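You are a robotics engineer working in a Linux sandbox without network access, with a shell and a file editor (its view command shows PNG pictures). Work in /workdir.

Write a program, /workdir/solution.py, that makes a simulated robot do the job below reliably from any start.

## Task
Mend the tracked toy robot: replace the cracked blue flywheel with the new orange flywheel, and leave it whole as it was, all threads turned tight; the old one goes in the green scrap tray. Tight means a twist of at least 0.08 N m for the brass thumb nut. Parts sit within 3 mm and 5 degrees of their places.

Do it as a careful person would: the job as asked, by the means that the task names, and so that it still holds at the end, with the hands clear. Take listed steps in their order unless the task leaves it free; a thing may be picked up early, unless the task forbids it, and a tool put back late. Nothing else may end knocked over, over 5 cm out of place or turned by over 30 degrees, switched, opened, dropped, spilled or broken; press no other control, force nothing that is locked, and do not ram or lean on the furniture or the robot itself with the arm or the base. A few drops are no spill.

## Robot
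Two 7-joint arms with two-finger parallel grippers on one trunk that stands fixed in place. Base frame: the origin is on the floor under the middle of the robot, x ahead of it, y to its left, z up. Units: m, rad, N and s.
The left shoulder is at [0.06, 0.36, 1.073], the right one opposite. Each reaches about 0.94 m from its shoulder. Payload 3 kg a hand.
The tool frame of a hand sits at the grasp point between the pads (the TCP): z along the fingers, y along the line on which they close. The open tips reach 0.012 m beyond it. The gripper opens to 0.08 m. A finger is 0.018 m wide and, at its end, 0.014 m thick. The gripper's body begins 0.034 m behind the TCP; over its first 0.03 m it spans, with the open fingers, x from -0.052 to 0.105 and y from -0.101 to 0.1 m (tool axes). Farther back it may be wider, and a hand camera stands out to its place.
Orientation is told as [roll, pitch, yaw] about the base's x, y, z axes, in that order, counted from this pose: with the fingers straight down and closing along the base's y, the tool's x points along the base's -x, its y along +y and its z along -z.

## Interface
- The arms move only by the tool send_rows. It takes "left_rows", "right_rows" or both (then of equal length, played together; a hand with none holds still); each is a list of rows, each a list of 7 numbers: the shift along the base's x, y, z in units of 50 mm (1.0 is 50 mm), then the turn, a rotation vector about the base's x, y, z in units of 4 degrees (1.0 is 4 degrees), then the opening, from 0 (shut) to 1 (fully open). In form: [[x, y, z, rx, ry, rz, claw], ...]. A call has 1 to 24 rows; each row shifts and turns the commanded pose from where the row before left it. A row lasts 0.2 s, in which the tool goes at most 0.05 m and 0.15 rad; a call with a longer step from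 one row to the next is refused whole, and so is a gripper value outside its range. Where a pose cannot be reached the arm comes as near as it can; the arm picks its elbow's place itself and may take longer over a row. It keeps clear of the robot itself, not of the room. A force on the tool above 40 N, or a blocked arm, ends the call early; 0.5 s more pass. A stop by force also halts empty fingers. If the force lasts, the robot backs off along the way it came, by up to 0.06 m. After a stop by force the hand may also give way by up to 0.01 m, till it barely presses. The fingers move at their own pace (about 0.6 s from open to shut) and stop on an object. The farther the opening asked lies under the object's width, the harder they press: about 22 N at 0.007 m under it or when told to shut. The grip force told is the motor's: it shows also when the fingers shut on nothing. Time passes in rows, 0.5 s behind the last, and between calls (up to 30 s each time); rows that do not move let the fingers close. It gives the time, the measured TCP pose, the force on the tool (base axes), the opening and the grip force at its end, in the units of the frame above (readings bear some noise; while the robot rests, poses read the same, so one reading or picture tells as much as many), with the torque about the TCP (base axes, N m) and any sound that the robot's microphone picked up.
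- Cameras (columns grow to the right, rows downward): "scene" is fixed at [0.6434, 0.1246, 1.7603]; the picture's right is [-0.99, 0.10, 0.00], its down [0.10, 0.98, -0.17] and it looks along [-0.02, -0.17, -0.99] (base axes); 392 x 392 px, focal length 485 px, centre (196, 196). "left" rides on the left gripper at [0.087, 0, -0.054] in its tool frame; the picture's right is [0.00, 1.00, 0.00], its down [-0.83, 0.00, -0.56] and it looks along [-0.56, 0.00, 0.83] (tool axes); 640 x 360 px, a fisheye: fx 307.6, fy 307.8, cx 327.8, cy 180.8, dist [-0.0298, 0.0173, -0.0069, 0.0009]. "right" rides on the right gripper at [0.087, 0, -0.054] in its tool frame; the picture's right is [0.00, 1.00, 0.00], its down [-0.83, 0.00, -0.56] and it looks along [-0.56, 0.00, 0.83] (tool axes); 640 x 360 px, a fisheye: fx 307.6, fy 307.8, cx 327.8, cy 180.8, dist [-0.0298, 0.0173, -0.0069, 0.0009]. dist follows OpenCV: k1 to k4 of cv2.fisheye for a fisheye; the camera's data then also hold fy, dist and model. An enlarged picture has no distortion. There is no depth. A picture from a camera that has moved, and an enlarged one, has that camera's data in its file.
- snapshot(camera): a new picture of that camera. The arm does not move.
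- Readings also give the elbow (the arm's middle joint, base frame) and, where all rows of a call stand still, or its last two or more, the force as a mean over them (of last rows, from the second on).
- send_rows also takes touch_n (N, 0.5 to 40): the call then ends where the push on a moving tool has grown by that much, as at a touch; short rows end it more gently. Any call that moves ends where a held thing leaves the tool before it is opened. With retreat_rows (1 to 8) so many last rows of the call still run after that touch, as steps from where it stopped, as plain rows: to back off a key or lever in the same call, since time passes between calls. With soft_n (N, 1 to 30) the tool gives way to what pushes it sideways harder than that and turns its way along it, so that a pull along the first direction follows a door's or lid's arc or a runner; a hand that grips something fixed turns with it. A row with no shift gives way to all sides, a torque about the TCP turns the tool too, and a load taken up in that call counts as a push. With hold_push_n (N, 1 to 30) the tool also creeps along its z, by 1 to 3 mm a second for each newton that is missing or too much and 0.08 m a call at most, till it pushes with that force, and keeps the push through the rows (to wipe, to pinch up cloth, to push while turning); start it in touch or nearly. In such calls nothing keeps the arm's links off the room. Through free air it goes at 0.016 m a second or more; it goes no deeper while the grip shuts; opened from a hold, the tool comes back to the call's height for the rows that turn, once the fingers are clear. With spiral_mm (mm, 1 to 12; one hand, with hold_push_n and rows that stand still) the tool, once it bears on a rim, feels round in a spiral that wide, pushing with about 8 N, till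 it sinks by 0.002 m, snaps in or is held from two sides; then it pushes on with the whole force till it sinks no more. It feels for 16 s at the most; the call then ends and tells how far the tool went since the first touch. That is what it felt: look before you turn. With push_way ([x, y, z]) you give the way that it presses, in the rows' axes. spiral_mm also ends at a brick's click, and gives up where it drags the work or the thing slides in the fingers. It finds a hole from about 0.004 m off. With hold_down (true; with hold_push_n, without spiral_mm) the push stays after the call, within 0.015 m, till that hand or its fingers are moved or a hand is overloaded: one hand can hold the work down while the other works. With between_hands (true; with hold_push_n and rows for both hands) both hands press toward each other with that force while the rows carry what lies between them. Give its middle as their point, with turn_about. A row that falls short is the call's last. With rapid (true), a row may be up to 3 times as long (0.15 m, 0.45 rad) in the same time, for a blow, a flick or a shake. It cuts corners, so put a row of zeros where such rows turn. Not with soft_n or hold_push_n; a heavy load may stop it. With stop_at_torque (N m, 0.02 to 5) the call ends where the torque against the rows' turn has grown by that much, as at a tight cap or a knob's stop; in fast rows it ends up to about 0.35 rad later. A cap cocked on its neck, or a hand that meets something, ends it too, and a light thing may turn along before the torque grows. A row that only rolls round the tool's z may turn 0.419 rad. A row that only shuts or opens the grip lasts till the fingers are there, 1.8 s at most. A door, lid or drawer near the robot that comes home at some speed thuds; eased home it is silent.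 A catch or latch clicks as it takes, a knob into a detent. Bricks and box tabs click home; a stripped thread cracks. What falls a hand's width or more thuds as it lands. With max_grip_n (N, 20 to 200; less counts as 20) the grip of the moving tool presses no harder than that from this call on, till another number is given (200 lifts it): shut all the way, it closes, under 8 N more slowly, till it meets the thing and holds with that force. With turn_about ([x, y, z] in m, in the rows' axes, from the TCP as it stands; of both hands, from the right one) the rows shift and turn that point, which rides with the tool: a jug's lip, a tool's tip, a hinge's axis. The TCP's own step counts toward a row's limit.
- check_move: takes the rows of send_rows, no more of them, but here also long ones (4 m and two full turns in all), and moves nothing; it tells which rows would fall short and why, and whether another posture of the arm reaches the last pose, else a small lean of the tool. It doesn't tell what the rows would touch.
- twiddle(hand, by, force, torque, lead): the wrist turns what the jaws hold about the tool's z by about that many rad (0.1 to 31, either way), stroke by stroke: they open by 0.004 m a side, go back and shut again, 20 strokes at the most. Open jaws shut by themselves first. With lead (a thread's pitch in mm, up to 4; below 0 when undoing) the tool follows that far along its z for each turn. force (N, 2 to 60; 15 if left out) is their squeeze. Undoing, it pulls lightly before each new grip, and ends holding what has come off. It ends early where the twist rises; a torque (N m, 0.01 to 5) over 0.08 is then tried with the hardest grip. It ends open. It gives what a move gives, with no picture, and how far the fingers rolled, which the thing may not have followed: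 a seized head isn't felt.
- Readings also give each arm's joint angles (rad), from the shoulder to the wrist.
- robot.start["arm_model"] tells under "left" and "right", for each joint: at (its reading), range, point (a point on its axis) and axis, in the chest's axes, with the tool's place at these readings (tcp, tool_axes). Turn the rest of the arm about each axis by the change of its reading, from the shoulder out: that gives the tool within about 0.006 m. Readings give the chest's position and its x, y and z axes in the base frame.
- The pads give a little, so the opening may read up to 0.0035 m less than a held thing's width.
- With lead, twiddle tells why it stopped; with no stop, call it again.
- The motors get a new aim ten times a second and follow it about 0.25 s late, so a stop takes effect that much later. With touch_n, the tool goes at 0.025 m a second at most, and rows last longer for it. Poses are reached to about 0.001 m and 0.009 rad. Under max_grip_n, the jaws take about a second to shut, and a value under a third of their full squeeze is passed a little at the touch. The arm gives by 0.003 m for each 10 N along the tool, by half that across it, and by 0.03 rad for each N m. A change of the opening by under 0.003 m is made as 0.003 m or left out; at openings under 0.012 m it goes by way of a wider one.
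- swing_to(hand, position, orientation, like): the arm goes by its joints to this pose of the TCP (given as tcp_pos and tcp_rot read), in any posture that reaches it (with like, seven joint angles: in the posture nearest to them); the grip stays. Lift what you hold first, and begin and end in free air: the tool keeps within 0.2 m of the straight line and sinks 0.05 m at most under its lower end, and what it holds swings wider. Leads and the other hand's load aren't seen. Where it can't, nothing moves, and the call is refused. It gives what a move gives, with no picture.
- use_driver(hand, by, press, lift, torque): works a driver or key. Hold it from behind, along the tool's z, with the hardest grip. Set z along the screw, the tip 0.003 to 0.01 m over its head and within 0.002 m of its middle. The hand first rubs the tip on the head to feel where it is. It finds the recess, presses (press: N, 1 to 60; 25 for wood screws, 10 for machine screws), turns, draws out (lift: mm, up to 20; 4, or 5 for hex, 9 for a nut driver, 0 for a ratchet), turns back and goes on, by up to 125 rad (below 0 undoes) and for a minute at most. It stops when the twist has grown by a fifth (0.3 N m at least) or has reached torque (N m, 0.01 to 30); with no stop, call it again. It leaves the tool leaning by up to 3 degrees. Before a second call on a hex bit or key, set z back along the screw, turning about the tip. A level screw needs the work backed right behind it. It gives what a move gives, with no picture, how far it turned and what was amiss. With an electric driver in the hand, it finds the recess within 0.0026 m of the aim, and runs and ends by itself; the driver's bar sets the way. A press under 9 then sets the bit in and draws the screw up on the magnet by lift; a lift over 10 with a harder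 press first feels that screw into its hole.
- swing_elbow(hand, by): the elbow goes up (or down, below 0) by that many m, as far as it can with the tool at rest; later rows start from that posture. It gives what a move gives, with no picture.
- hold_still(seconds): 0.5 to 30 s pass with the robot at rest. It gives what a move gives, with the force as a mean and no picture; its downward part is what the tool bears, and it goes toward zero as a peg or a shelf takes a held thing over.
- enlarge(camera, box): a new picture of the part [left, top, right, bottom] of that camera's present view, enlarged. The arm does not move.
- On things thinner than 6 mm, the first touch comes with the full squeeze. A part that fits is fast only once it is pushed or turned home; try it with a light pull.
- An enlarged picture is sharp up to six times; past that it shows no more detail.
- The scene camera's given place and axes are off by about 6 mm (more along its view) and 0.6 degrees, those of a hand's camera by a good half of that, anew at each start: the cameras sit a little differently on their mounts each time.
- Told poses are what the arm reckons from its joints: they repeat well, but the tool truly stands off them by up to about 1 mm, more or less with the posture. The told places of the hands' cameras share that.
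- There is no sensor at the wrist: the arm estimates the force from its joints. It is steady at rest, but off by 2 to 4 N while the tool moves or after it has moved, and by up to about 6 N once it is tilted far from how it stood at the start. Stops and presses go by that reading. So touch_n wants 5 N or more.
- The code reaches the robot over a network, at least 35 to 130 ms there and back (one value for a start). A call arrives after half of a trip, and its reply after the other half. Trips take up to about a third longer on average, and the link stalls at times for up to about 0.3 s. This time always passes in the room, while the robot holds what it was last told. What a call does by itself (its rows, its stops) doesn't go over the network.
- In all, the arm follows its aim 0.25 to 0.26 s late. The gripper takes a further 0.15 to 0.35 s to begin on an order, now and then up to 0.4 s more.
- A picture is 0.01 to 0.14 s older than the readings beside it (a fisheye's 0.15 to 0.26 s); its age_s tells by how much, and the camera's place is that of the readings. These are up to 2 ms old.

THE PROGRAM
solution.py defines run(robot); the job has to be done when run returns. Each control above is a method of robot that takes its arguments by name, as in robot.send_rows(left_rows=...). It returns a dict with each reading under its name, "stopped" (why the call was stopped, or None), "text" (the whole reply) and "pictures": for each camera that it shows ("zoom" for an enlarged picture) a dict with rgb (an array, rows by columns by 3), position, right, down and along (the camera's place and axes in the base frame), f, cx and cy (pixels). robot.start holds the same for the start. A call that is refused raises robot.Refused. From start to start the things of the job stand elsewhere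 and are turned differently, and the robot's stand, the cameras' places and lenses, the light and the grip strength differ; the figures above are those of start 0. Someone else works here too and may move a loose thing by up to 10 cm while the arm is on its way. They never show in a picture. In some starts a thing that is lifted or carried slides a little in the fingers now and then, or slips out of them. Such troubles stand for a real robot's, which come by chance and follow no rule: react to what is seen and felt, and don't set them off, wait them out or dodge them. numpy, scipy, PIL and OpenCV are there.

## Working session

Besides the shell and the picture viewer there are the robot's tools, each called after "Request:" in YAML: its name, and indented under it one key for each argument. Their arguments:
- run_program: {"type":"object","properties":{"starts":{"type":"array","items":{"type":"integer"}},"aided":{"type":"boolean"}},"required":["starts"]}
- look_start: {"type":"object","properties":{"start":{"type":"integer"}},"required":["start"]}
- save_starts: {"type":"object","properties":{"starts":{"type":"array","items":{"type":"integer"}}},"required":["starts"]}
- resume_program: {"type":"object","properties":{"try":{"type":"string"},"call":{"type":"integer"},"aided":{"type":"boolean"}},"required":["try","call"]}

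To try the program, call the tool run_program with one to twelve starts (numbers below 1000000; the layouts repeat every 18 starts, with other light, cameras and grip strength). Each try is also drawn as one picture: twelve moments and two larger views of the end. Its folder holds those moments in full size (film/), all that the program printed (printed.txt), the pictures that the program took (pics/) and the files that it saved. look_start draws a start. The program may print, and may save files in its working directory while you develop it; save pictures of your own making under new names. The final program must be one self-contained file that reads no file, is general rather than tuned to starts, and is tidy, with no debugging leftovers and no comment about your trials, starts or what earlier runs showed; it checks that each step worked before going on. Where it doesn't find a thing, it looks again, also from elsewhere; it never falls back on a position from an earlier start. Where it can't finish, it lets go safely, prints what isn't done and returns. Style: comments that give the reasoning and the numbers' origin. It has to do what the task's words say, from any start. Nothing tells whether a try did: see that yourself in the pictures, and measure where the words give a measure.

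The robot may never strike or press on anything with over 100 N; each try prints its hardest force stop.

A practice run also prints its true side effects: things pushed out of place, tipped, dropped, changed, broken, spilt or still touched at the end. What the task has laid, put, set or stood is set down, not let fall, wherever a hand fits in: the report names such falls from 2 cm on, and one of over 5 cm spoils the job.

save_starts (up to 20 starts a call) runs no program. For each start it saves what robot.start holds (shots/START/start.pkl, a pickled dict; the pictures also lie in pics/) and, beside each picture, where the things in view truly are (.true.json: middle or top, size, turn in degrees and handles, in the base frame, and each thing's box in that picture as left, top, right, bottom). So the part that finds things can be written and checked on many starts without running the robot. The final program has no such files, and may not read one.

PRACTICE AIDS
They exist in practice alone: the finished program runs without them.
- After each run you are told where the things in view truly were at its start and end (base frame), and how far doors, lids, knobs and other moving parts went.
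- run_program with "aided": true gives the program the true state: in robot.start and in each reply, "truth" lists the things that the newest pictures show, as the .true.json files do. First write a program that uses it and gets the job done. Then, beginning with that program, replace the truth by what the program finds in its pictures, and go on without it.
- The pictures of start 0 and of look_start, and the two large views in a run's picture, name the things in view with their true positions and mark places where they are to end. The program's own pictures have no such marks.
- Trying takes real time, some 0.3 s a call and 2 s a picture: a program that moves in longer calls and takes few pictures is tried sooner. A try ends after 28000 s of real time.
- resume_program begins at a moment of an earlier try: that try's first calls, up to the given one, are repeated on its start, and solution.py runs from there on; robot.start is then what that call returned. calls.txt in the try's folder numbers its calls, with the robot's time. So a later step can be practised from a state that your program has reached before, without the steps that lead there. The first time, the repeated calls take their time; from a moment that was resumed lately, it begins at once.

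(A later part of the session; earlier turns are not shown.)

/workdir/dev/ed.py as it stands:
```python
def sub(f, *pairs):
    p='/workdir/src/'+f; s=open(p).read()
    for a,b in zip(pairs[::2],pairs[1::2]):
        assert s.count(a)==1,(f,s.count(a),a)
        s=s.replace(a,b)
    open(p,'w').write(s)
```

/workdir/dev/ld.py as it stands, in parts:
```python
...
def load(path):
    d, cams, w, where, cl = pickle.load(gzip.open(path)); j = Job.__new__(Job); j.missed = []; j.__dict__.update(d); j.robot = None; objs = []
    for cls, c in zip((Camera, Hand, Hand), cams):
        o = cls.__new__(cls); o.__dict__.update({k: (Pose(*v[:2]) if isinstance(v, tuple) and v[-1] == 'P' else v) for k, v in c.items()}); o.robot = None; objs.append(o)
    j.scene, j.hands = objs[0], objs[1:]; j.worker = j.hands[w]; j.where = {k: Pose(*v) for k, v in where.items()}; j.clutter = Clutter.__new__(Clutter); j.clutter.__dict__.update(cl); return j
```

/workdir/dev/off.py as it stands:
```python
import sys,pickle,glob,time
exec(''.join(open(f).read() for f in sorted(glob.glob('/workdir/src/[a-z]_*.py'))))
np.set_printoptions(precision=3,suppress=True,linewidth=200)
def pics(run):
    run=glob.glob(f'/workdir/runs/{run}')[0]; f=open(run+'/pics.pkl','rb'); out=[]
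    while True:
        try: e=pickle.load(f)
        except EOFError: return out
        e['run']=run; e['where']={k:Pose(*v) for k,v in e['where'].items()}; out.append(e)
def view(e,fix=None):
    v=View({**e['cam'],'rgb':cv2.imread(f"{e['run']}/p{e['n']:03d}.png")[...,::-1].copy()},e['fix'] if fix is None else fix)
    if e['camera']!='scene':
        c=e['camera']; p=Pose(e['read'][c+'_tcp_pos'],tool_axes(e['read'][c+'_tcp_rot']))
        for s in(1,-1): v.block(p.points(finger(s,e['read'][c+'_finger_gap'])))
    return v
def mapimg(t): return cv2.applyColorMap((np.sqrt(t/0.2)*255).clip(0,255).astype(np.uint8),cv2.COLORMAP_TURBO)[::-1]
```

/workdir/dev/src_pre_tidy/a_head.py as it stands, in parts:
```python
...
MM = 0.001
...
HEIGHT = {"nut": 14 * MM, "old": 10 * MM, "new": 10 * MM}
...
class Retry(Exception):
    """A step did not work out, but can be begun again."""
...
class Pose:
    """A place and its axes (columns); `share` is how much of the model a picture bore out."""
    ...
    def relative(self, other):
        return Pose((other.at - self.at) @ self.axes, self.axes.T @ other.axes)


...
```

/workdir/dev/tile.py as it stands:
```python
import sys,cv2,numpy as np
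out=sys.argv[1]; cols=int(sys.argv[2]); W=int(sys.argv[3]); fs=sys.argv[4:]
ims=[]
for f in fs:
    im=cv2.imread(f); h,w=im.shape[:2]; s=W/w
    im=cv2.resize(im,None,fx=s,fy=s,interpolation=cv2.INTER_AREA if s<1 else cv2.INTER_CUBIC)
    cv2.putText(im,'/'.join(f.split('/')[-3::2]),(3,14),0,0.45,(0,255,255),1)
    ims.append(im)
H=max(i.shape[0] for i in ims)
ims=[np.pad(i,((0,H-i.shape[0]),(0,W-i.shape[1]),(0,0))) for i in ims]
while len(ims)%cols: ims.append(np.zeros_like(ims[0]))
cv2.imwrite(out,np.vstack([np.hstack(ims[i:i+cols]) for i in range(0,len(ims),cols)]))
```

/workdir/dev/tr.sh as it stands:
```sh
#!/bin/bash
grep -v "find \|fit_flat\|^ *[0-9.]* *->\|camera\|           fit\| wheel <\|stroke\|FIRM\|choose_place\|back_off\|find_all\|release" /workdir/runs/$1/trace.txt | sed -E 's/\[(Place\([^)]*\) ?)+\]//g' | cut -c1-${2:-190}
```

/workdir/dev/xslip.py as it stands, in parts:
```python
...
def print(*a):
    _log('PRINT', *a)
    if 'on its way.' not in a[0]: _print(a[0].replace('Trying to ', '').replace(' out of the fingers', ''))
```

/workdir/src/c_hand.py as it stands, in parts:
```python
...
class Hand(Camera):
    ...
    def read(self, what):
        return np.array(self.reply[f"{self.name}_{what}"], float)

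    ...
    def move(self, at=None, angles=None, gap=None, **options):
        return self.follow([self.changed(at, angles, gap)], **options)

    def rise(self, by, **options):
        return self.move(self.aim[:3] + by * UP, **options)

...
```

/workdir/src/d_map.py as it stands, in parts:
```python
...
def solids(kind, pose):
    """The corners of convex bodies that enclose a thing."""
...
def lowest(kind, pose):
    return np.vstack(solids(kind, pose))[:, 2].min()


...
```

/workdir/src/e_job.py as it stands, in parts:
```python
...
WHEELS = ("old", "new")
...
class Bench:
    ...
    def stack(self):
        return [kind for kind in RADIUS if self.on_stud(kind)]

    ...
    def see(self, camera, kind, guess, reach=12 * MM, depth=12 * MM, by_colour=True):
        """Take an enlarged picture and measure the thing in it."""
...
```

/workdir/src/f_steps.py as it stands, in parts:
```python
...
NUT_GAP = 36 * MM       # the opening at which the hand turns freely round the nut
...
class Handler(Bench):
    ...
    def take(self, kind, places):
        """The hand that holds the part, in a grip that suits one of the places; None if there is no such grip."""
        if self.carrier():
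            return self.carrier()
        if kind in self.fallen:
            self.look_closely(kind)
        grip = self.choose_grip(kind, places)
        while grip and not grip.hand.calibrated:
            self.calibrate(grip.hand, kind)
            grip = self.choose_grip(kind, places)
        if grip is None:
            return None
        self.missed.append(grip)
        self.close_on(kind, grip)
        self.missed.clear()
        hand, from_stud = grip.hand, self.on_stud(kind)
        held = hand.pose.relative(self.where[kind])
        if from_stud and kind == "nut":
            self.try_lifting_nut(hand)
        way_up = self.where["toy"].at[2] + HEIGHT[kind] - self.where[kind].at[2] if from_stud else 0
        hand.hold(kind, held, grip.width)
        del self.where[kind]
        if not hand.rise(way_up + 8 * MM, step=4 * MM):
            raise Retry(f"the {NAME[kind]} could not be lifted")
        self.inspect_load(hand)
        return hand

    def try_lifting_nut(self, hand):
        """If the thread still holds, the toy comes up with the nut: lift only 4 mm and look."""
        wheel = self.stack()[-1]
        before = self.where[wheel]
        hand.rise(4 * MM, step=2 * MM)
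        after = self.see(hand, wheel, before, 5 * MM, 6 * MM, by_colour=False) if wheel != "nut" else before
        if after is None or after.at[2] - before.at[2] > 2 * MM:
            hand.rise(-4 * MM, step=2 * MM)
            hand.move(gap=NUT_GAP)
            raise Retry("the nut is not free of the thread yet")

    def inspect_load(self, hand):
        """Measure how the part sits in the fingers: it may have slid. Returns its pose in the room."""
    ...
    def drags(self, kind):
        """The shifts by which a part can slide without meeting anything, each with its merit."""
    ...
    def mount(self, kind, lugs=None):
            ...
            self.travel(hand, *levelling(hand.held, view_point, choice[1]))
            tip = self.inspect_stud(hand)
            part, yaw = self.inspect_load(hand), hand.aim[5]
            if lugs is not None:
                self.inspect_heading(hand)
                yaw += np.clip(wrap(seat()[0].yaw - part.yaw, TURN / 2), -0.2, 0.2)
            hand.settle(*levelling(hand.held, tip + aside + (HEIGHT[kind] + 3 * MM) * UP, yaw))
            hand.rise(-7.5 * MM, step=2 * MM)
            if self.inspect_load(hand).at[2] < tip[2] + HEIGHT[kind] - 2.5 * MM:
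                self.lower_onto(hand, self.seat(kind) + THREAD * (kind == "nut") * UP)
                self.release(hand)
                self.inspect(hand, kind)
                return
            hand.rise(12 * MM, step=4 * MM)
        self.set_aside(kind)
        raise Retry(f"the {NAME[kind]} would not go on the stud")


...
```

View /tmp/t.png

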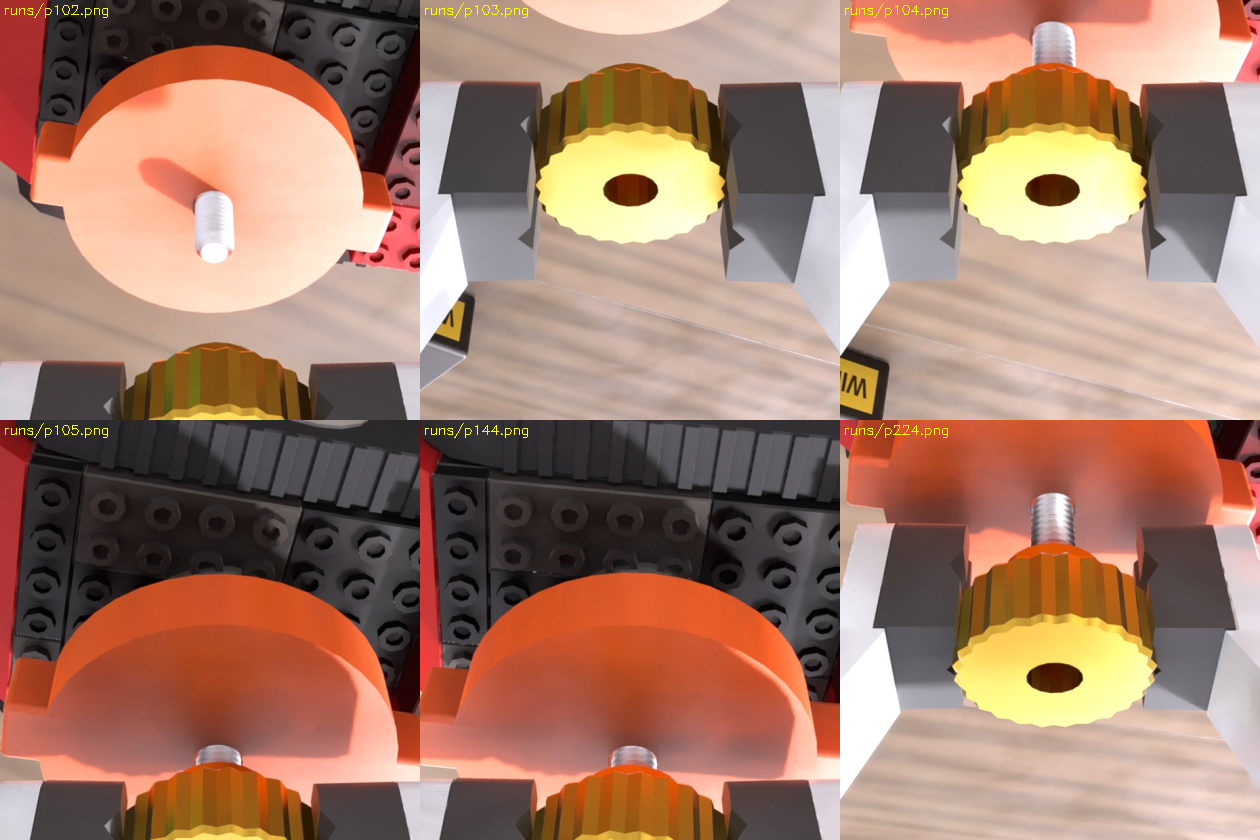

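```bash
cd /workdir; cat > /tmp/e.py <<'EOF'
exec(open('dev/ed.py').read())
sub('f_steps.py', '''        if from_stud and kind == "nut":
            self.try_lifting_nut(hand)
''', '''        if from_stud and kind == "nut" and self.thread_holds(hand):
            hand.move(gap=NUT_GAP)
            raise Retry("the nut is not free of the thread yet")
''', '''    def try_lifting_nut(self, hand):
        """If the thread still holds, the toy comes up with the nut: lift only 4 mm and look."""
        wheel = self.stack()[-1]
        before = self.where[wheel]
        hand.rise(4 * MM, step=2 * MM)
        after = self.see(hand, wheel, before, 5 * MM, 6 * MM, by_colour=False) if wheel != "nut" else before
        if after is None or after.at[2] - before.at[2] > 2 * MM:
            hand.rise(-4 * MM, step=2 * MM)
            hand.move(gap=NUT_GAP)
            raise Retry("the nut is not free of the thread yet")
''', '''    def thread_holds(self, hand):
        """If the thread has hold of the nut, the toy comes up with it: lift only 4 mm, look, and go back if so."""
        hand.rise(4 * MM, step=2 * MM)
        for kind in filter(self.on_stud, WHEELS):
            wheel = self.see(hand, kind, self.where[kind], 5 * MM, 6 * MM, by_colour=False)
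            if wheel is None or wheel.at[2] - self.where[kind].at[2] > 2 * MM:
                hand.rise(-4 * MM, step=2 * MM)
                return True
        return False
''', '''            if self.inspect_load(hand).at[2] < tip[2] + HEIGHT[kind] - 2.5 * MM:
''', '''            entered = self.inspect_load(hand).at[2] < tip[2] + HEIGHT[kind] - 2.5 * MM
            # A nut that has caught on the stud's edge can still slide in after the picture.
            if entered or kind == "nut" and self.thread_holds(hand):
''')
EOF
python3 /tmp/e.py; cat dev/resume.sh; cat dev/build.sh; cat dev/xslip.py; grep -B1 "^ *[0-9.]* mount nut" runs/067_start375/trace.txt | head; dev/tr.sh 067_start369 220 | sed -n '/remove_nut/,$p' | head -190
```

```text
#!/bin/bash
# resume.sh run call : build a program that goes on from that state
cd /workdir; cat > dev/x.py <<F
def _run(robot):
    j = _load(robot, '/workdir/runs/$1/state$2.pkl')
    $3
    undone = j.mend(); j.let_go(); print('undone', undone)
F
dev/build.sh dev/x.py
#!/bin/bash
cd /workdir; cat src/[a-z]_*.py > solution.py; [ "$1" = final ] || cat dev/tracing.py $1 >> solution.py; python3 -c "import ast;ast.parse(open('solution.py').read())" && python3 -m pyflakes solution.py 2>/dev/null | head; wc -l solution.py
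# practice only: let the load go at a random point of a carry, to exercise the recovery
_travel = Job.travel
def _tv(self, hand, *a, **k):
    rng = _T.setdefault('rng', np.random.default_rng(int(abs(self.robot.start['pictures']['scene']['rgb'].sum()))))
    if hand.load and _T.get('drops', 0) < 3 and rng.random() < 0.45:
        def follow(path, step, **s):
            del hand.follow
            pts = np.vstack([hand.aim, path]); d = np.r_[0, np.cumsum(np.linalg.norm(np.diff(pts[:, :3], axis=0), axis=1))]
            if d[-1] < 0.06: return hand.follow(path, step)
            cut = rng.uniform(0.0, d[-1] - 0.02); s_ = np.arange(0.015, min(cut + 0.05, d[-1]), 0.015)
            new = np.array([np.interp(s_, d, pts[:, i]) for i in range(7)]).T; new[:, 6] = np.where(s_ > cut, hand.width + 0.008, 0); new[-1, 6] = hand.width + 0.008
            hand.follow(new, 0.0151); hand.reply['stopped'] = 'practice drop'; _T['drops'] = _T.get('drops', 0) + 1
            _log('DROP', hand.load, hand.pose.at); return False
        hand.follow = follow
    return _travel(self, hand, *a, **k)
Job.travel = _tv
_run0 = _run
def _run(robot):
    _T.pop('rng', None); _T['drops'] = 0; _run0(robot)
def print(*a):
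    _log('PRINT', *a)
    if 'on its way.' not in a[0]: _print(a[0].replace('Trying to ', '').replace(' out of the fingers', ''))
 384.6 STATE 248
 384.6 mount nut
--
 429.8 STATE 312
 429.8 mount nut
--
 451.5 STATE 353
 451.5 mount nut
--
 473.9 STATE 394
  60.1 remove_nut
  63.2   over_nut -> [-1.1965 1.0535]
  63.2   fit pic22 nut <[0.7456, 0.1124, 0.8711] yaw 2.2 tilt 0.1 s 0.86> off [-0.3, -0.0, 0.3]
  63.2   nut_rise -> 0.0000
  63.2   loosen [-1.1965 1.0535]
  68.8     fit pic24 nut <[0.7452, 0.1126, 0.8714] yaw -3.8 tilt 0.1 s 0.81> off [-0.4, 0.3, 0.3]
  68.8     nut_rise -> 0.0000
  74.0     fit pic26 nut <[0.7449, 0.1127, 0.8714] yaw -11.3 tilt 0.1 s 0.85> off [-0.3, 0.0, -0.1]
  74.0     nut_rise -> 0.0000
  79.4     fit pic28 nut <[0.7449, 0.1133, 0.8714] yaw -19.0 tilt 0.1 s 0.84> off [-0.1, 0.6, -0.1]
  79.4     nut_rise -> 0.0000
  79.4   spin [-1.1965 1.0535] 2.2500
 124.0   fit pic30 nut <[0.7447, 0.1127, 0.8736] yaw -18.6 tilt 0.1 s 0.88> off [-0.2, -0.5, -0.1]
 124.0   nut_rise -> 0.0022
 124.0   spin [-1.1965 1.0535] 2.2500
 169.3   fit pic31 nut <[0.7451, 0.1125, 0.8761] yaw -18.4 tilt 0.1 s 0.89> off [0.4, -0.3, 0.3]
 169.3   nut_rise -> 0.0044
 169.3   spin [-1.1965 1.0535] 2.0921
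 209.1   set_aside nut
 209.1     take nut 
 209.1       choose_grip nut  -> Grip(left lean 0.00 yaw -1.02 w 0.024)
 209.1       close_on nut Grip(left lean 0.00 yaw -1.02 w 0.024)
 213.7         fit pic32 nut <[0.7448, 0.1136, 0.8774] yaw -13.4 tilt 0.1 s 0.91> off [-0.3, 1.1, 0.6]
 217.2         fit pic33 nut <[0.7446, 0.1137, 0.8771] yaw -13.5 tilt 0.1 s 0.90> off [-0.1, 0.1, -0.3]
 218.8       try_lifting_nut left
 221.6       fit pic35 nut <[0.7444, 0.1139, 0.8932] yaw -13.8 tilt 0.1 s 0.94> off [-0.1, -0.1, -0.1]
 221.6     lay left 
 225.6       fit pic36 nut <[0.6708, 0.185, 0.828] yaw 1.3 tilt 0.1 s 0.90> off [-0.0, 0.1, 0.2]
 230.0       STOP left stopped in row 7 (left hand): the force on the tool changed by as much as w goal [ 0.6714  0.1846  0.8086  0.001   0.0057 -0.7578  0.    ] at [0.6714 0.1842 0.816 ] F [ 0.1 -1.5  0.4] gap 0.0228
 230.0       lower_onto left [0.671, 0.1851, 0.8153] -> True
 232.6       fit pic37 nut <[0.671, 0.1849, 0.8144] yaw 1.2 tilt 0.1 s 0.93> off [0.0, 0.3, -0.3]
 232.6 STATE 136
 232.6 scrap_old
 232.6   take old 
 232.6     choose_grip old  -> Grip(left lean 0.00 yaw -2.44 w 0.048)
 232.6     close_on old Grip(left lean 0.00 yaw -2.44 w 0.048)
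 245.0   lay left 
 248.4     DROP old [ 0.695  -0.0664  0.8561]
 248.4 PRINT Trying to lay the old wheel in the tray: the left hand was stopped on its way.
 248.4   PRINT The blue flywheel has slipped out of the fingers.
 258.8   UNWIND left [-0.77  -0.771  0.497] [-0.183 -0.668  0.005] None
 258.8     fit pic44 nut <[0.671, 0.1841, 0.8174] yaw 1.3 tilt 0.3 s 0.61> off [0.0, -0.8, 2.6]
 258.8     TUMBLED pic45 old <[0.7079, -0.0548, 0.8479] yaw 26.1 tilt 37.6 s 0.41> 1.3s
 258.8 STATE 157
 258.8 scrap_old
 258.8   take old 
 258.8     look_closely old
 266.2       TUMBLED pic48 old <[0.711, -0.0637, 0.8149] yaw 43.5 tilt 0.1 s 0.87> 1.0s
 266.2     choose_grip old  -> None
 266.2 STATE 159
 266.2 mount new 3.1493
 266.2   take new 
 266.2     choose_grip new  -> Grip(left lean 0.00 yaw -0.04 w 0.048)
 266.2     close_on new Grip(left lean 0.00 yaw -0.04 w 0.048)
 281.9   fit pic52 stud <[0.7449, 0.1132, 0.8682] yaw -0.0 tilt 0.1 s 0.90> off [-0.1, -0.3, 0.4]
 281.9   inspect_stud left -> [0.7449, 0.1132, 0.8682]
 289.4   STOP left stopped in row 7 (left hand): the force on the tool changed by as much as w goal [ 0.7448  0.1132  0.8532 -0.0029 -0.0008  0.1567  0.    ] at [0.7452 0.113  0.8613] F [-2.  -1.4  0. ] gap 0.0455
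 289.4   lower_onto left [0.7449, 0.1132, 0.8569] -> True
 292.0 STATE 179
 292.0 mount nut
 292.0   take nut 
 292.0     choose_grip nut  -> Grip(left lean 0.00 yaw -0.94 w 0.024)
 292.0     close_on nut Grip(left lean 0.00 yaw -0.94 w 0.024)
 295.8       fit pic57 nut <[0.671, 0.1848, 0.815] yaw 1.2 tilt 0.1 s 0.93> off [-0.1, 0.9, 0.2]
 299.4       fit pic58 nut <[0.6711, 0.1848, 0.8148] yaw 1.2 tilt 0.1 s 0.90> off [0.1, 0.1, -0.2]
 302.2     fit pic59 nut <[0.6712, 0.1854, 0.8226] yaw 1.2 tilt 0.0 s 0.90> off [0.0, 0.5, 0.2]
 304.2   STOP left stopped in row 7 (left hand): the held thing left the tool; the commanded p goal [ 0.7441  0.1133  0.9045  0.0006 -0.0026 -0.937   0.    ] at [0.7021 0.154  0.877 ] F [-1.9 -2.  -0.6] gap 0.0
 304.2 PRINT Trying to put the nut back on: the left hand was stopped on its way.
 304.2   PRINT The thumb nut has slipped out of the fingers.
 313.2   UNWIND left [-0.627 -0.728  0.386] [-0.183 -0.668  0.009] None
 313.2     fit pic63 nut <[0.6964, 0.1436, 0.8775] yaw -2.9 tilt 0.7 s 0.14> off [-6.1, -10.4, 1.1]
 313.2     TUMBLED pic63 nut <[0.71, 0.1548, 0.8627] yaw -123.1 tilt 161.2 s 0.00> 0.9s
 313.2     fit pic64 nut <[0.6788, 0.1279, 0.8222] yaw -2.8 tilt 4.8 s 0.36> off [0.8, -2.6, -13.6]
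 313.2     TUMBLED pic64 nut <[0.6795, 0.1258, 0.7918] yaw -2.6 tilt 177.8 s 0.84> 1.2s
 313.2 STATE 200
 313.2 set_aside nut
 313.2   take nut 
 313.2     look_closely nut
 321.5       fit pic67 nut <[0.6787, 0.1273, 0.8012] yaw -2.7 tilt 179.6 s 0.82> off [-0.3, -0.1, -0.0]
 321.5       TUMBLED pic67 nut <[0.6787, 0.1273, 0.8012] yaw -2.7 tilt 179.6 s 0.82> 3.6s
 321.5     choose_grip nut  -> Grip(left lean 0.00 yaw -3.62 w 0.024)
 321.5     close_on nut Grip(left lean 0.00 yaw -3.62 w 0.024)
 334.7       fit pic68 nut <[0.6827, 0.1269, 0.7989] yaw -3.8 tilt 179.2 s 0.15> off [4.0, -0.3, -2.4]
 334.7       TUMBLED pic68 nut <[0.6938, 0.1242, 0.8118] yaw -124.8 tilt 162.2 s 0.00> 3.9s
 334.7 PRINT Trying to lay the thumb nut ready again: the thumb nut is not where it was.
 351.9   UNWIND left [-2.414  0.918  2.41 ] [-0.187 -0.667  0.01 ] None
 351.9     fit pic72 nut <[0.6815, 0.1216, 0.8011] yaw -4.8 tilt 179.7 s 0.11> off [2.8, -5.7, -0.1]
 351.9     TUMBLED pic72 nut <[0.684, 0.1225, 0.8029] yaw -118.6 tilt 160.3 s 0.00> 1.0s
 351.9     fit pic73 nut <[0.7089, 0.1835, 0.825] yaw -5.6 tilt 0.2 s 0.39> off [0.9, -1.0, -10.8]
 351.9     TUMBLED pic73 nut <[0.7101, 0.182, 0.7932] yaw -5.1 tilt 177.1 s 0.89> 1.0s
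 351.9 STATE 216
 351.9 set_aside nut
 351.9   take nut 
 351.9     look_closely nut
 359.9       fit pic76 nut <[0.7099, 0.1823, 0.8013] yaw -5.6 tilt 179.7 s 0.85> off [0.4, -0.5, -0.1]
 359.9       TUMBLED pic76 nut <[0.7099, 0.1822, 0.8013] yaw -5.6 tilt 179.7 s 0.85> 2.8s
 359.9     choose_grip nut  -> Grip(left lean -0.25 yaw -0.80 w 0.024)
 359.9     close_on nut Grip(left lean -0.25 yaw -0.80 w 0.024)
 368.6       fit pic77 nut <[0.7098, 0.1829, 0.8009] yaw -5.6 tilt 179.9 s 0.92> off [-0.1, 0.6, -0.4]
 372.4       fit pic78 nut <[0.7098, 0.183, 0.8014] yaw -5.5 tilt 179.9 s 0.78> off [0.0, 0.1, 0.5]
 372.4       TUMBLED pic78 nut <[0.7098, 0.183, 0.8014] yaw -5.5 tilt 179.9 s 0.78> 3.9s
 378.8     fit pic79 nut <[0.7088, 0.1834, 0.8086] yaw -5.5 tilt 179.9 s 0.86> off [-0.2, -0.3, -0.5]
 378.8   turn_over left
 395.9     fit pic80 nut <[0.6498, -0.0177, 1.0423] yaw 1.9 tilt 90.2 s 0.88> off [-0.5, -0.7, 0.3]
 414.3     UNWIND left [-2.419  0.92   2.423] [-0.187 -0.667  0.009] None
 418.4     fit pic81 nut <[0.6509, -0.0207, 1.0424] yaw -128.8 tilt 0.3 s 0.89> off [0.9, -0.2, 3.2]
 418.4   lay right 
 420.7     DROP nut [ 0.6677 -0.001   0.9411]
 420.7 PRINT Trying to lay the thumb nut ready again: the right hand was stopped on its way.
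 420.7   PRINT The thumb nut has slipped out of the fingers.
 428.7     fit pic85 nut <[0.6721, -0.0057, 0.9391] yaw -100.9 tilt 0.7 s 0.22> off [4.7, -4.9, 1.2]
 428.7     TUMBLED pic85 nut <[0.6556, -0.0062, 0.9261] yaw -112.4 tilt 161.8 s 0.00> 0.9s
 428.7     fit pic86 nut <[0.6605, -0.0088, 0.8193] yaw 0.1 tilt 0.4 s 0.72> off [0.5, -5.8, -16.5]
 428.7     TUMBLED pic86 nut <[0.6605, -0.0089, 0.8188] yaw 0.2 tilt 0.5 s 0.73> 1.0s
 428.7 STATE 252
 428.7 mount nut
 428.7   take nut 
 428.7     look_closely nut
 436.7       fit pic89 nut <[0.6599, -0.0099, 0.8152] yaw -0.0 tilt 0.1 s 0.91> off [-0.7, 0.2, 0.3]
 436.7     choose_grip nut  -> Grip(left lean 0.00 yaw -1.48 w 0.024)
 436.7     close_on nut Grip(left lean 0.00 yaw -1.48 w 0.024)
 442.4       fit pic90 nut <[0.6599, -0.0094, 0.8151] yaw 0.0 tilt 0.0 s 0.93> off [-0.0, 0.5, -0.1]
 446.0       fit pic91 nut <[0.6601, -0.01, 0.815] yaw -0.0 tilt 0.1 s 0.88> off [0.2, -0.6, -0.1]
 448.7     fit pic92 nut <[0.66, -0.0095, 0.8227] yaw -0.0 tilt 0.1 s 0.91> off [0.1, 0.9, 0.1]
 452.0   DROP nut [0.7374 0.1023 0.8973]
 452.0 PRINT Trying to put the nut back on: the left hand was stopped on its way.
 452.0   PRINT The thumb nut has slipped out of the fingers.
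 460.8   UNWIND left [-0.656 -0.731  0.41 ] [-0.187 -0.665  0.01 ] None
 460.8     fit pic96 nut <[0.7327, 0.0953, 0.8966] yaw 24.4 tilt 0.7 s 0.14> off [-4.7, -7.1, -0.3]
 460.8     TUMBLED pic96 nut <[0.7426, 0.1134, 0.8819] yaw -121.6 tilt 163.1 s 0.00> 1.1s
 460.8     fit pic97 nut <[0.7071, 0.0006, 0.8013] yaw -7.5 tilt 2.7 s 0.37> off [3.6, -12.9, -34.5]
 460.8     TUMBLED pic97 nut <[0.7061, 0.0048, 0.7998] yaw 4.9 tilt 178.1 s 0.88> 1.2s
 460.8 STATE 275
 460.8 set_aside nut
 460.8   take nut 
 460.8     look_closely nut
 469.3       fit pic100 nut <[0.7054, 0.0049, 0.8013] yaw 4.6 tilt 179.9 s 0.85> off [-0.6, -0.3, 0.1]
 469.3       TUMBLED pic100 nut <[0.7054, 0.0049, 0.8103] yaw 4.6 tilt 0.1 s 0.86> 5.0s
 469.3     choose_grip nut  -> Grip(left lean 0.00 yaw -1.32 w 0.024)
 469.3     close_on nut Grip(left lean 0.00 yaw -1.32 w 0.024)
 479.1       fit pic101 nut <[0.7054, 0.0053, 0.8012] yaw 4.7 tilt 180.0 s 0.90> off [-0.0, 0.4, -0.0]
 482.9       fit pic102 nut <[0.7058, 0.0055, 0.8011] yaw 4.7 tilt 179.8 s 0.90> off [0.4, 0.2, -0.2]
 485.8     fit pic103 nut <[0.7062, 0.0054, 0.8089] yaw 4.6 tilt 179.2 s 0.91> off [0.5, -0.3, -0.0]
 485.8   turn_over left
 500.8     fit pic104 nut <[0.6499, -0.0147, 1.0415] yaw 179.2 tilt 90.3 s 0.83> off [-0.0, -0.0, 0.1]
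 515.0     UNWIND left [-1.161 -0.988  0.775] [-0.187 -0.667  0.01 ] None
 519.0     fit pic105 nut <[0.6511, -0.017, 1.0398] yaw -176.3 tilt 0.9 s 0.88> off [1.9, 1.0, -0.4]
 519.0   lay right 
 523.5     fit pic106 nut <[0.6855, 0.0194, 0.8276] yaw -104.7 tilt 0.4 s 0.92> off [0.4, -0.5, -0.8]
 528.3     STOP right stopped in row 9 (right hand): the force on the tool changed by as much as  goal [0.6856 0.0209 0.8108 0.0009 0.0146 1.2217 0.    ] at [0.6856 0.0213 0.8165] F [-0.6  0.2  0.6] gap 0.0224
 528.3     lower_onto right [0.686, 0.0201, 0.8153] -> True
 530.9     fit pic107 nut <[0.6857, 0.0205, 0.8132] yaw -104.6 tilt 0.5 s 0.93> off [-0.3, 0.1, 0.2]
 530.9 STATE 307
 530.9 mount nut
 530.9   take nut 
 530.9     choose_grip nut  -> Grip(left lean 0.00 yaw 1.23 w 0.024)
 530.9     close_on nut Grip(left lean 0.00 yaw 1.23 w 0.024)
 539.6       fit pic108 nut <[0.685, 0.0204, 0.815] yaw -104.2 tilt 0.1 s 0.94> off [-0.8, -0.2, 0.2]
 543.2       fit pic109 nut <[0.6855, 0.0205, 0.8156] yaw -104.3 tilt 0.1 s 0.88> off [0.5, 0.1, 0.6]
 546.0     fit pic110 nut <[0.6848, 0.0203, 0.8231] yaw -103.8 tilt 0.2 s 0.93> off [-0.7, 0.1, -0.6]
 548.4   STOP left stopped in row 9 (left hand): the held thing left the tool; the commanded p goal [ 0.745   0.1135  0.9053 -0.0006 -0.0001  0.7049  0.    ] at [0.7155 0.0691 0.8825] F [-0.4 -3.1 -1.4] gap 0.0
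 548.4 PRINT Trying to put the nut back on: the left hand was stopped on its way.
 548.4   PRINT The thumb nut has slipped out of the fingers.
 556.9     fit pic114 nut <[0.7034, 0.0686, 0.8775] yaw -124.7 tilt 2.5 s 0.22> off [-12.1, -0.5, -4.0]
 556.9     TUMBLED pic114 nut <[0.7033, 0.0685, 0.8785] yaw -3.8 tilt 19.9 s 0.48> 1.3s
 556.9     fit pic115 nut <[0.7069, 0.0578, 0.832] yaw -4.5 tilt 4.8 s 0.51> off [0.4, -0.7, -3.8]
 556.9     TUMBLED pic115 nut <[0.7079, 0.0541, 0.8182] yaw -4.4 tilt 6.9 s 0.72> 1.6s
 556.9 STATE 328
 556.9 mount nut
 556.9   take nut 
 556.9     look_closely nut
 566.4       fit pic118 nut <[0.7074, 0.0535, 0.8159] yaw -4.6 tilt 6.9 s 0.87> off [-0.8, 0.1, 0.4]
 566.4       TUMBLED pic118 nut <[0.7074, 0.0535, 0.8158] yaw -4.6 tilt 6.9 s 0.87> 2.5s
 566.4     choose_grip nut  -> None
 566.4   set_aside nut
 566.4     take nut 
 566.4       choose_grip nut  -> None
 566.4     extend_map left nut
 589.1     choose_grip nut  -> None
 589.1     draw_clear nut
 589.1 PRINT Trying to put the nut back on: there was no way to take the thumb nut where it lay.
 594.3     fit pic126 nut <[0.708, 0.0539, 0.8173] yaw -4.5 tilt 6.7 s 0.71> off [0.6, 0.3, 1.4]
 594.3 STATE 346
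 594.3 mount nut
 594.3   take nut 
 594.3     choose_grip nut  -> None
 594.3   set_aside nut
 594.3     take nut 
 594.3       choose_grip nut  -> None
 594.3     extend_map left nut
```

```bash
cd /workdir; ls runs/067_start369/ | sed -n '115,140p' | tr '\n' ' '; python3 dev/tile.py /tmp/t.png 3 420 runs/067_start369/p115.png runs/067_start369/p118.png runs/067_start369/p119.png runs/067_start369/p120.png runs/067_start369/p121.png runs/067_start369/map.png; cat dev/ld.py
```

```text
p111.png p112.png p113.png p114.png p115.png p116.png p117.png p118.png p119.png p120.png p121.png p122.png p123.png p124.png p125.png p126.png p127.png p128.png p129.png p130.png p131.png p132.png p133.png p134.png p135.png p136.png exec(open('/workdir/dev/off.py').read())
import gzip
def load(path):
    d, cams, w, where, cl = pickle.load(gzip.open(path)); j = Job.__new__(Job); j.missed = []; j.__dict__.update(d); j.robot = None; objs = []
    for cls, c in zip((Camera, Hand, Hand), cams):
        o = cls.__new__(cls); o.__dict__.update({k: (Pose(*v[:2]) if isinstance(v, tuple) and v[-1] == 'P' else v) for k, v in c.items()}); o.robot = None; objs.append(o)
    j.scene, j.hands = objs[0], objs[1:]; j.worker = j.hands[w]; j.where = {k: Pose(*v) for k, v in where.items()}; j.clutter = Clutter.__new__(Clutter); j.clutter.__dict__.update(cl); return j
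```

View /tmp/t.png

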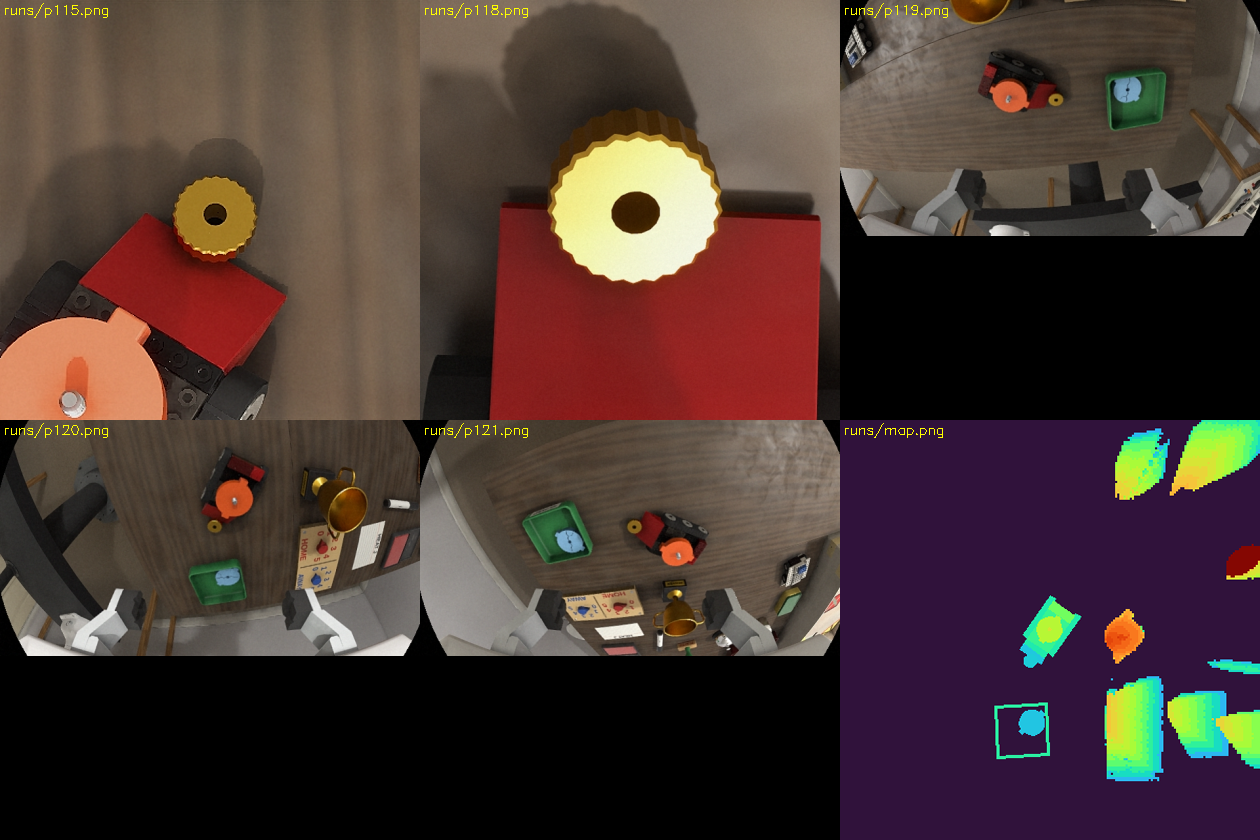

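```bash
cd /workdir; dev/build.sh >/dev/null; cat > /tmp/a.py <<'EOF'
exec(open('/workdir/dev/ld.py').read())
j = load('/workdir/runs/067_start369/state346.pkl')
kind='nut'; p=j.where[kind]; print(p.at, p.tilt, j.where['toy'].relative(p).at, j.table, lowest(kind,p))
terrain, corners = j.terrain(kind), np.vstack(solids(kind, p))
top = corners[corners[:, 2] > corners[:, 2].max() - 2 * MM].mean(0)
print('top', top, j.where['toy'].relative(Pose(top)).at)
touches = sorted(j.touches(top, terrain), key=lambda way: way[2].max())[-12:]
for h,t,s in touches: print(h.name, t.at, s.max())
print(list(j.drags(kind))[:10])
for d in (0,2,4,6,8):
    tp = top + j.where['toy'].axes[:,0]*d*MM
    print(d, max(w[2].max() for w in j.touches(tp, terrain)))
EOF
python3 /tmp/a.py; grep -n "nose" src/b_vision.py; sed -n '/^def toy_model/,/^$/p' src/b_vision.py
```

```text
[0.708 0.053 0.815] 0.11713219519421883 [ 0.07   0.005 -0.053] 0.8008 0.8008
top [0.714 0.055 0.816] [ 0.066  0.008 -0.052]
right [-0.009  0.     0.012] -inf
right [-0.009 -0.011  0.012] -inf
right [-0.009  0.011  0.012] -inf
right [-0.009  0.     0.012] -inf
right [-0.009 -0.011  0.012] -inf
right [-0.009  0.011  0.012] -inf
right [-0.009  0.     0.012] -inf
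right [-0.009 -0.011  0.012] -inf
right [-0.009  0.011  0.012] -inf
right [-0.009  0.     0.012] -inf
right [-0.009 -0.011  0.012] -inf
right [-0.009  0.011  0.012] -inf
[(array([-0.018,  0.   ,  0.   ]), np.float64(3.3)), (array([-0.03,  0.  ,  0.  ]), np.float64(3.6)), (array([-0.045,  0.   ,  0.   ]), np.float64(3.9)), (array([-0.017, -0.007,  0.   ]), np.float64(3.6)), (array([-0.028, -0.011,  0.   ]), np.float64(3.9)), (array([-0.042, -0.017,  0.   ]), np.float64(4.5)), (array([-0.013, -0.013,  0.   ]), np.float64(3.6)), (array([-0.021, -0.021,  0.   ]), np.float64(4.2)), (array([-0.032, -0.032,  0.   ]), np.float64(4.5)), (array([-0.007, -0.017,  0.   ]), np.float64(3.6))]
0 -inf
2 -1.5505031325516883
4 -0.23189016596440304
6 0.11715271774559644
8 0.11895281281523662
83:    """The red parts, which tell the toy's heading: the nose wedge and the bricks at the rear."""
```

```bash
cd /workdir; sed -n 1,230p src/b_vision.py
```

```text
# ---------------------------------------------------------------------------------------------
# Edge models. Each gives, for an eye in the thing's frame, the edges that can be seen from there
# as rows [point, tangent], in mm. Without `spun` they leave out what depends on the thing's yaw.

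def ring(radius, z, count):
    angles = (np.arange(count) + 0.5) * TURN / count
    return np.hstack([radius * heading(angles) + z * UP, heading(angles + TURN / 4)])


def polyline(corners, count):
    corners = np.array(corners, float)
    sides = np.diff(corners, axis=0)
    along = (np.arange(count)[:, None] + 0.5) / count
    points = (corners[:-1, None] + along * sides[:, None]).reshape(-1, 3)
    return np.hstack([points, np.repeat(unit(sides), count, 0)])


def flanks(eye, radius, low, high, count):
    """The two lines in which the eye sees the side of a cylinder end."""
    toward = np.arctan2(eye[1], eye[0])
    aside = np.arccos(min(1, radius / max(np.hypot(*eye[:2]), 1e-9)))
    return np.vstack([polyline([radius * heading(toward + side * aside) + z * UP for z in (low, high)], count)
                      for side in (1, -1)])


def unhidden(edges, eye, solids):
    """The edges that no cylinder (x of its axis, radius, low, high) hides from the eye."""
    points = edges[:, :3]
    rays = eye - points
    climb = np.where(abs(rays[:, 2]) < 1e-6, 1e-6, rays[:, 2])
    keep = np.ones(len(edges), bool)
    for x, radius, low, high in solids:
        enter, leave = np.sort([(low - points[:, 2]) / climb, (high - points[:, 2]) / climb], axis=0)
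        enter = np.maximum(enter, 0)
        start = points[:, :2] - [x, 0]
        nearest = np.clip(-(start * rays[:, :2]).sum(1) / (rays[:, :2] ** 2).sum(1), enter, leave)
        keep &= (leave <= enter) | (np.linalg.norm(start + nearest[:, None] * rays[:, :2], axis=1) > radius)
    return edges[keep]


def wheel_edges(eye, spun, covers=()):
    rims = np.vstack([ring(23.97, 0, 96), ring(23.97, -10, 64)])
    edges, solids = [ring(3.3, 0, 24)], [(0, 23.7, -9.9, -0.1), *covers]
    if spun:
        rims = rims[abs(rims[:, 1]) > 5.5]
        for end in (1, -1):
            edges += [polyline([(end * 24.2, y, 0), (end * 28.2, y, 0)], 5) for y in (-4.95, 4.95)]
            edges += [polyline([(end * 28.8, -4, z), (end * 28.8, 4, z)], 7) for z in (0, -10)]
            solids.append((end * 24, 4.6, -9.9, -0.1))
    return unhidden(np.vstack([rims, *edges]), eye, solids)


def nut_edges(eye, spun, covers=()):
    """A head with 24 teeth and a 0.6 mm chamfer, over a plain collar."""
    def rim(inset, z):
        if not spun:
            return ring(11.7 - inset, z, 48)
        k = np.arange(49)
        return polyline((np.where(k % 2, 11.42, 12) - inset)[:, None] * heading(k * TURN / 48) + z * UP, 2)

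    def facing(edges, rise):
        normals = unit(edges[:, :3] * [1, 1, 0]) + rise * UP
        return edges[(normals * (eye - edges[:, :3])).sum(1) > 0]

    edges = [rim(0.6, 0) if eye[2] > 0 else facing(rim(0.6, 0), 1),
             rim(0, -8.4) if eye[2] < -8.4 else facing(rim(0, -8.4), 0),
             ring(3.28, 0, 32), ring(3.28, -14, 32), ring(6.5, -14, 32)]
    if spun:
        edges.append(facing(rim(0, -0.6), 1))
    if abs(unit(eye)[2]) < 0.5:
        edges += [flanks(eye, 11.9, -8, -1, 8), flanks(eye, 6.5, -14, -8.4, 6)]
    return unhidden(np.vstack(edges), eye, [(0, 11.2, -8.3, -0.7), (0, 6.3, -13.9, -0.1), *covers])


def stud_edges(eye, spun, covers=()):
    """The stud, with the flat of its tip, and the two steps of the hub under it."""
    edges = np.vstack([ring(2, 0, 24), flanks(eye, 3, -20, -2, 30), ring(7.98, -21, 48),
                       flanks(eye, 7.98, -28, -22, 4), ring(11.9, -29.4, 32)])
    return unhidden(edges, eye, [(0, 2.9, -21, -1), (0, 7.8, -29.4, -21.1), *covers])


def toy_edges(eye, spun, covers=()):
    """The red parts, which tell the toy's heading: the nose wedge and the bricks at the rear."""
    ridge, lip = np.array([32, 0, -38.3]), np.array([62, 0, -63.1])
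    side = np.array([0, 24, 0])
    wedge = [ridge - side, ridge + side]
    if (eye - ridge) @ np.cross(lip - ridge, side) > 0:
        wedge += [lip + side, lip - side, ridge - side]
    bricks = [(x, y, -29.5) for x, y in ((-47.8, -24), (-47.8, 24), (-31.9, 24), (-31.9, -24), (-47.8, -24))]
    return unhidden(np.vstack([polyline(wedge, 24), polyline(bricks, 18)]), eye, [(0, 12, -41, -29), *covers])


def tray_edges(eye, spun, covers=()):
    """The outline: on each side the rim or the foot, whichever the eye sees farther out."""
    edges = []
    for k in range(4):
        out, side = heading(k * TURN / 4), heading((k + 1) * TURN / 4)
        z = 25 if eye @ out < 49.8 else 4
        edges.append(polyline([49.8 * out + z * UP + end * side for end in (-38, 38)], 40))
    return np.vstack(edges)


class Model(namedtuple("Model", "edges period size tolerance covers", defaults=[()])):
    """An edge model, the period of its symmetry, its radius, how far its edges may be from the true
    ones, and the cylinders that stand in front of it."""

    def covered(self, covers):
        return self._replace(covers=covers)

    def seen(self, pose, view, spun=True):
        edges = self.edges((view.eye - pose.at) @ pose.axes / MM, spun, self.covers)
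        return pose.points(MM * edges[:, :3]), edges[:, 3:] @ pose.axes.T


WHEEL = Model(wheel_edges, TURN / 2, 24 * MM, 0.2 * MM)
STUD = Model(stud_edges, 0, 12 * MM, 0.1 * MM)
MODEL = {"old": WHEEL, "new": WHEEL,
         "nut": Model(nut_edges, TURN / 24, 12 * MM, 0.1 * MM),
         "toy": Model(toy_edges, TURN, 50 * MM, 0.4 * MM),
         "tray": Model(tray_edges, TURN / 4, 50 * MM, 1.2 * MM)}


# ---------------------------------------------------------------------------------------------
# Pictures

class View:
    """A picture and its camera. `fix` corrects the told camera: a shift and a turn in its own axes."""

    def __init__(self, picture, fix, blocked=None):
        self.picture, self.fix, self.rgb = picture, fix, picture["rgb"]
        told = np.array([picture["right"], picture["down"], picture["along"]], float)
        self.eye = np.array(picture["position"]) + fix[:3] @ told
        self.axes = rotation(fix[3:]).T @ told
        self.focal = np.array([picture["f"], picture.get("fy") or picture["f"]])
        self.centre = np.array([picture["cx"], picture["cy"]]) - 0.5    # to whole-numbered pixel middles
        self.dist = picture.get("dist")
        self.size = np.array(self.rgb.shape[1::-1])
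        self.blocked = np.zeros(self.rgb.shape[:2], np.uint8) if blocked is None else blocked
        self.fields = {}

    def project(self, points):
        local = (points - self.eye) @ self.axes.T
        if self.dist is None:
            return local[..., :2] / np.maximum(local[..., 2:], 1e-4) * self.focal + self.centre
        angle = np.arctan2(np.linalg.norm(local[..., :2], axis=-1, keepdims=True), local[..., 2:])
        bent = angle * np.polyval([*self.dist[::-1], 1], np.minimum(angle, 1.3) ** 2)
        return unit(local[..., :2]) * bent * self.focal + self.centre

    def pixels_per_metre(self, point):
        return self.focal[0] / np.linalg.norm(point - self.eye)

    def sample(self, image, pixels):
        index = np.clip(pixels + 0.5, 0, self.size - 1).astype(int)
        return image[index[..., 1], index[..., 0]]

    def shows(self, pixels):
        return ((pixels > 2) & (pixels < self.size - 3)).all(-1) & (self.sample(self.blocked, pixels) == 0)

    def at_height(self, point, z):
        """Where the line of sight through the point is at this height."""
        return self.eye + (point - self.eye) * (z - self.eye[2]) / (point[2] - self.eye[2])

    def block(self, corners):
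        """Leave out what a convex body with these corners covers."""
        outline = np.clip(self.project(corners), -5000, 5000).astype(np.int32)
        cv2.fillConvexPoly(self.blocked, cv2.convexHull(outline), 1)

    def edge_normals(self, points, tangents):
        pixels = self.project(points)
        along = unit(self.project(points + 0.1 * MM * tangents) - pixels)
        return pixels, np.stack([-along[..., 1], along[..., 0]], -1)

    def tints(self):
        """Log red/green, log green/blue and log brightness, each counted from the picture's median.
        The table fills most of any picture, so this takes out the light and the colour cast."""
        logs = np.log(self.rgb.astype(np.float32) + 8)
        tints = np.dstack([logs[..., 0] - logs[..., 1], logs[..., 1] - logs[..., 2], logs.mean(2)])
        return tints - np.median(tints[(self.rgb.max(2) > 35) & (self.blocked == 0)], axis=0)

    def channels(self):
        """Red, green and blue, smoothed and lifted by 8 levels so that grain does not sway their ratios."""
        return np.moveaxis(cv2.GaussianBlur(self.rgb, (0, 0), 1).astype(np.float32) + 8, 2, 0)

    def green(self):
        """The same view with only the tray's colour left, so that only its outline makes edges."""
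        red, green, blue = self.channels()
        mask = 200 * ((green > 1.12 * red) & (green > 1.1 * blue)).astype(np.uint8)
        return View({**self.picture, "rgb": np.dstack([mask] * 3)}, self.fix, self.blocked)

    def brass(self):
        """A mask of the brass colour, closed over the stripes that glare leaves on the nut's teeth.
        In warm and cold light alike, green^2 / (red * blue) is 1.3 to 3 on brass and about 1 on wood."""
        red, green, blue = self.channels()
        yellow = green ** 2 / (red * blue)
        mask = ((yellow > 1.2 * np.clip(np.median(yellow), 0.95, 1.3)) & (red > 0.95 * green)).astype(np.uint8)
        return cv2.morphologyEx(mask, cv2.MORPH_CLOSE, disc(self.size[0] // 60))

    def field(self, slack):
        slack = max(1, round(slack))
        if slack not in self.fields:
            self.fields[slack] = direction_field(self.rgb, slack)
        return self.fields[slack]


def direction_field(rgb, slack):
    """The edge direction at each pixel as (cos, sin) of twice its angle, spread over `slack` pixels.
    Contrast above the grain (about 5 grey levels) counts fully, so faint and strong edges weigh alike."""
    blur = max(0.8, 0.35 * slack)
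    image = cv2.GaussianBlur(rgb.astype(np.float32), (0, 0), blur)
    gx, gy = (cv2.Sobel(image, -1, *order, scale=1 / 8) for order in ((1, 0), (0, 1)))
    xx, yy, xy = (gx * gx).sum(2), (gy * gy).sum(2), (gx * gy).sum(2)
    field = np.dstack([xx - yy, 2 * xy]) / (xx + yy + (5 / blur) ** 2)[..., None]
    return cv2.GaussianBlur(field, (0, 0), 0.3 * slack)


def agreement(view, points, tangents, slack):
    """How well the picture's edges run along the model's (1 at best), within `slack` metres."""
    pixels, normals = view.edge_normals(points, tangents)
    field = view.sample(view.field(slack * view.pixels_per_metre(points.reshape(-1, 3).mean(0))), pixels)
    nx, ny = normals[..., 0], normals[..., 1]
    shown = view.shows(pixels)
    total = (shown * (field[..., 0] * (nx * nx - ny * ny) + field[..., 1] * 2 * nx * ny)).sum(-1)
    return total / np.maximum(shown.sum(-1), 0.7 * shown.shape[-1])


def best_shift(view, model, guess, reach, depth, step, spun=False):
    """Try every place within `reach` across the line of sight and `depth` along it."""
    sight = guess.at - view.eye
    across = unit(np.cross(sight, view.axes[1]))
    steps = np.arange(-round(reach / step), round(reach / step) + 1) * step
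```

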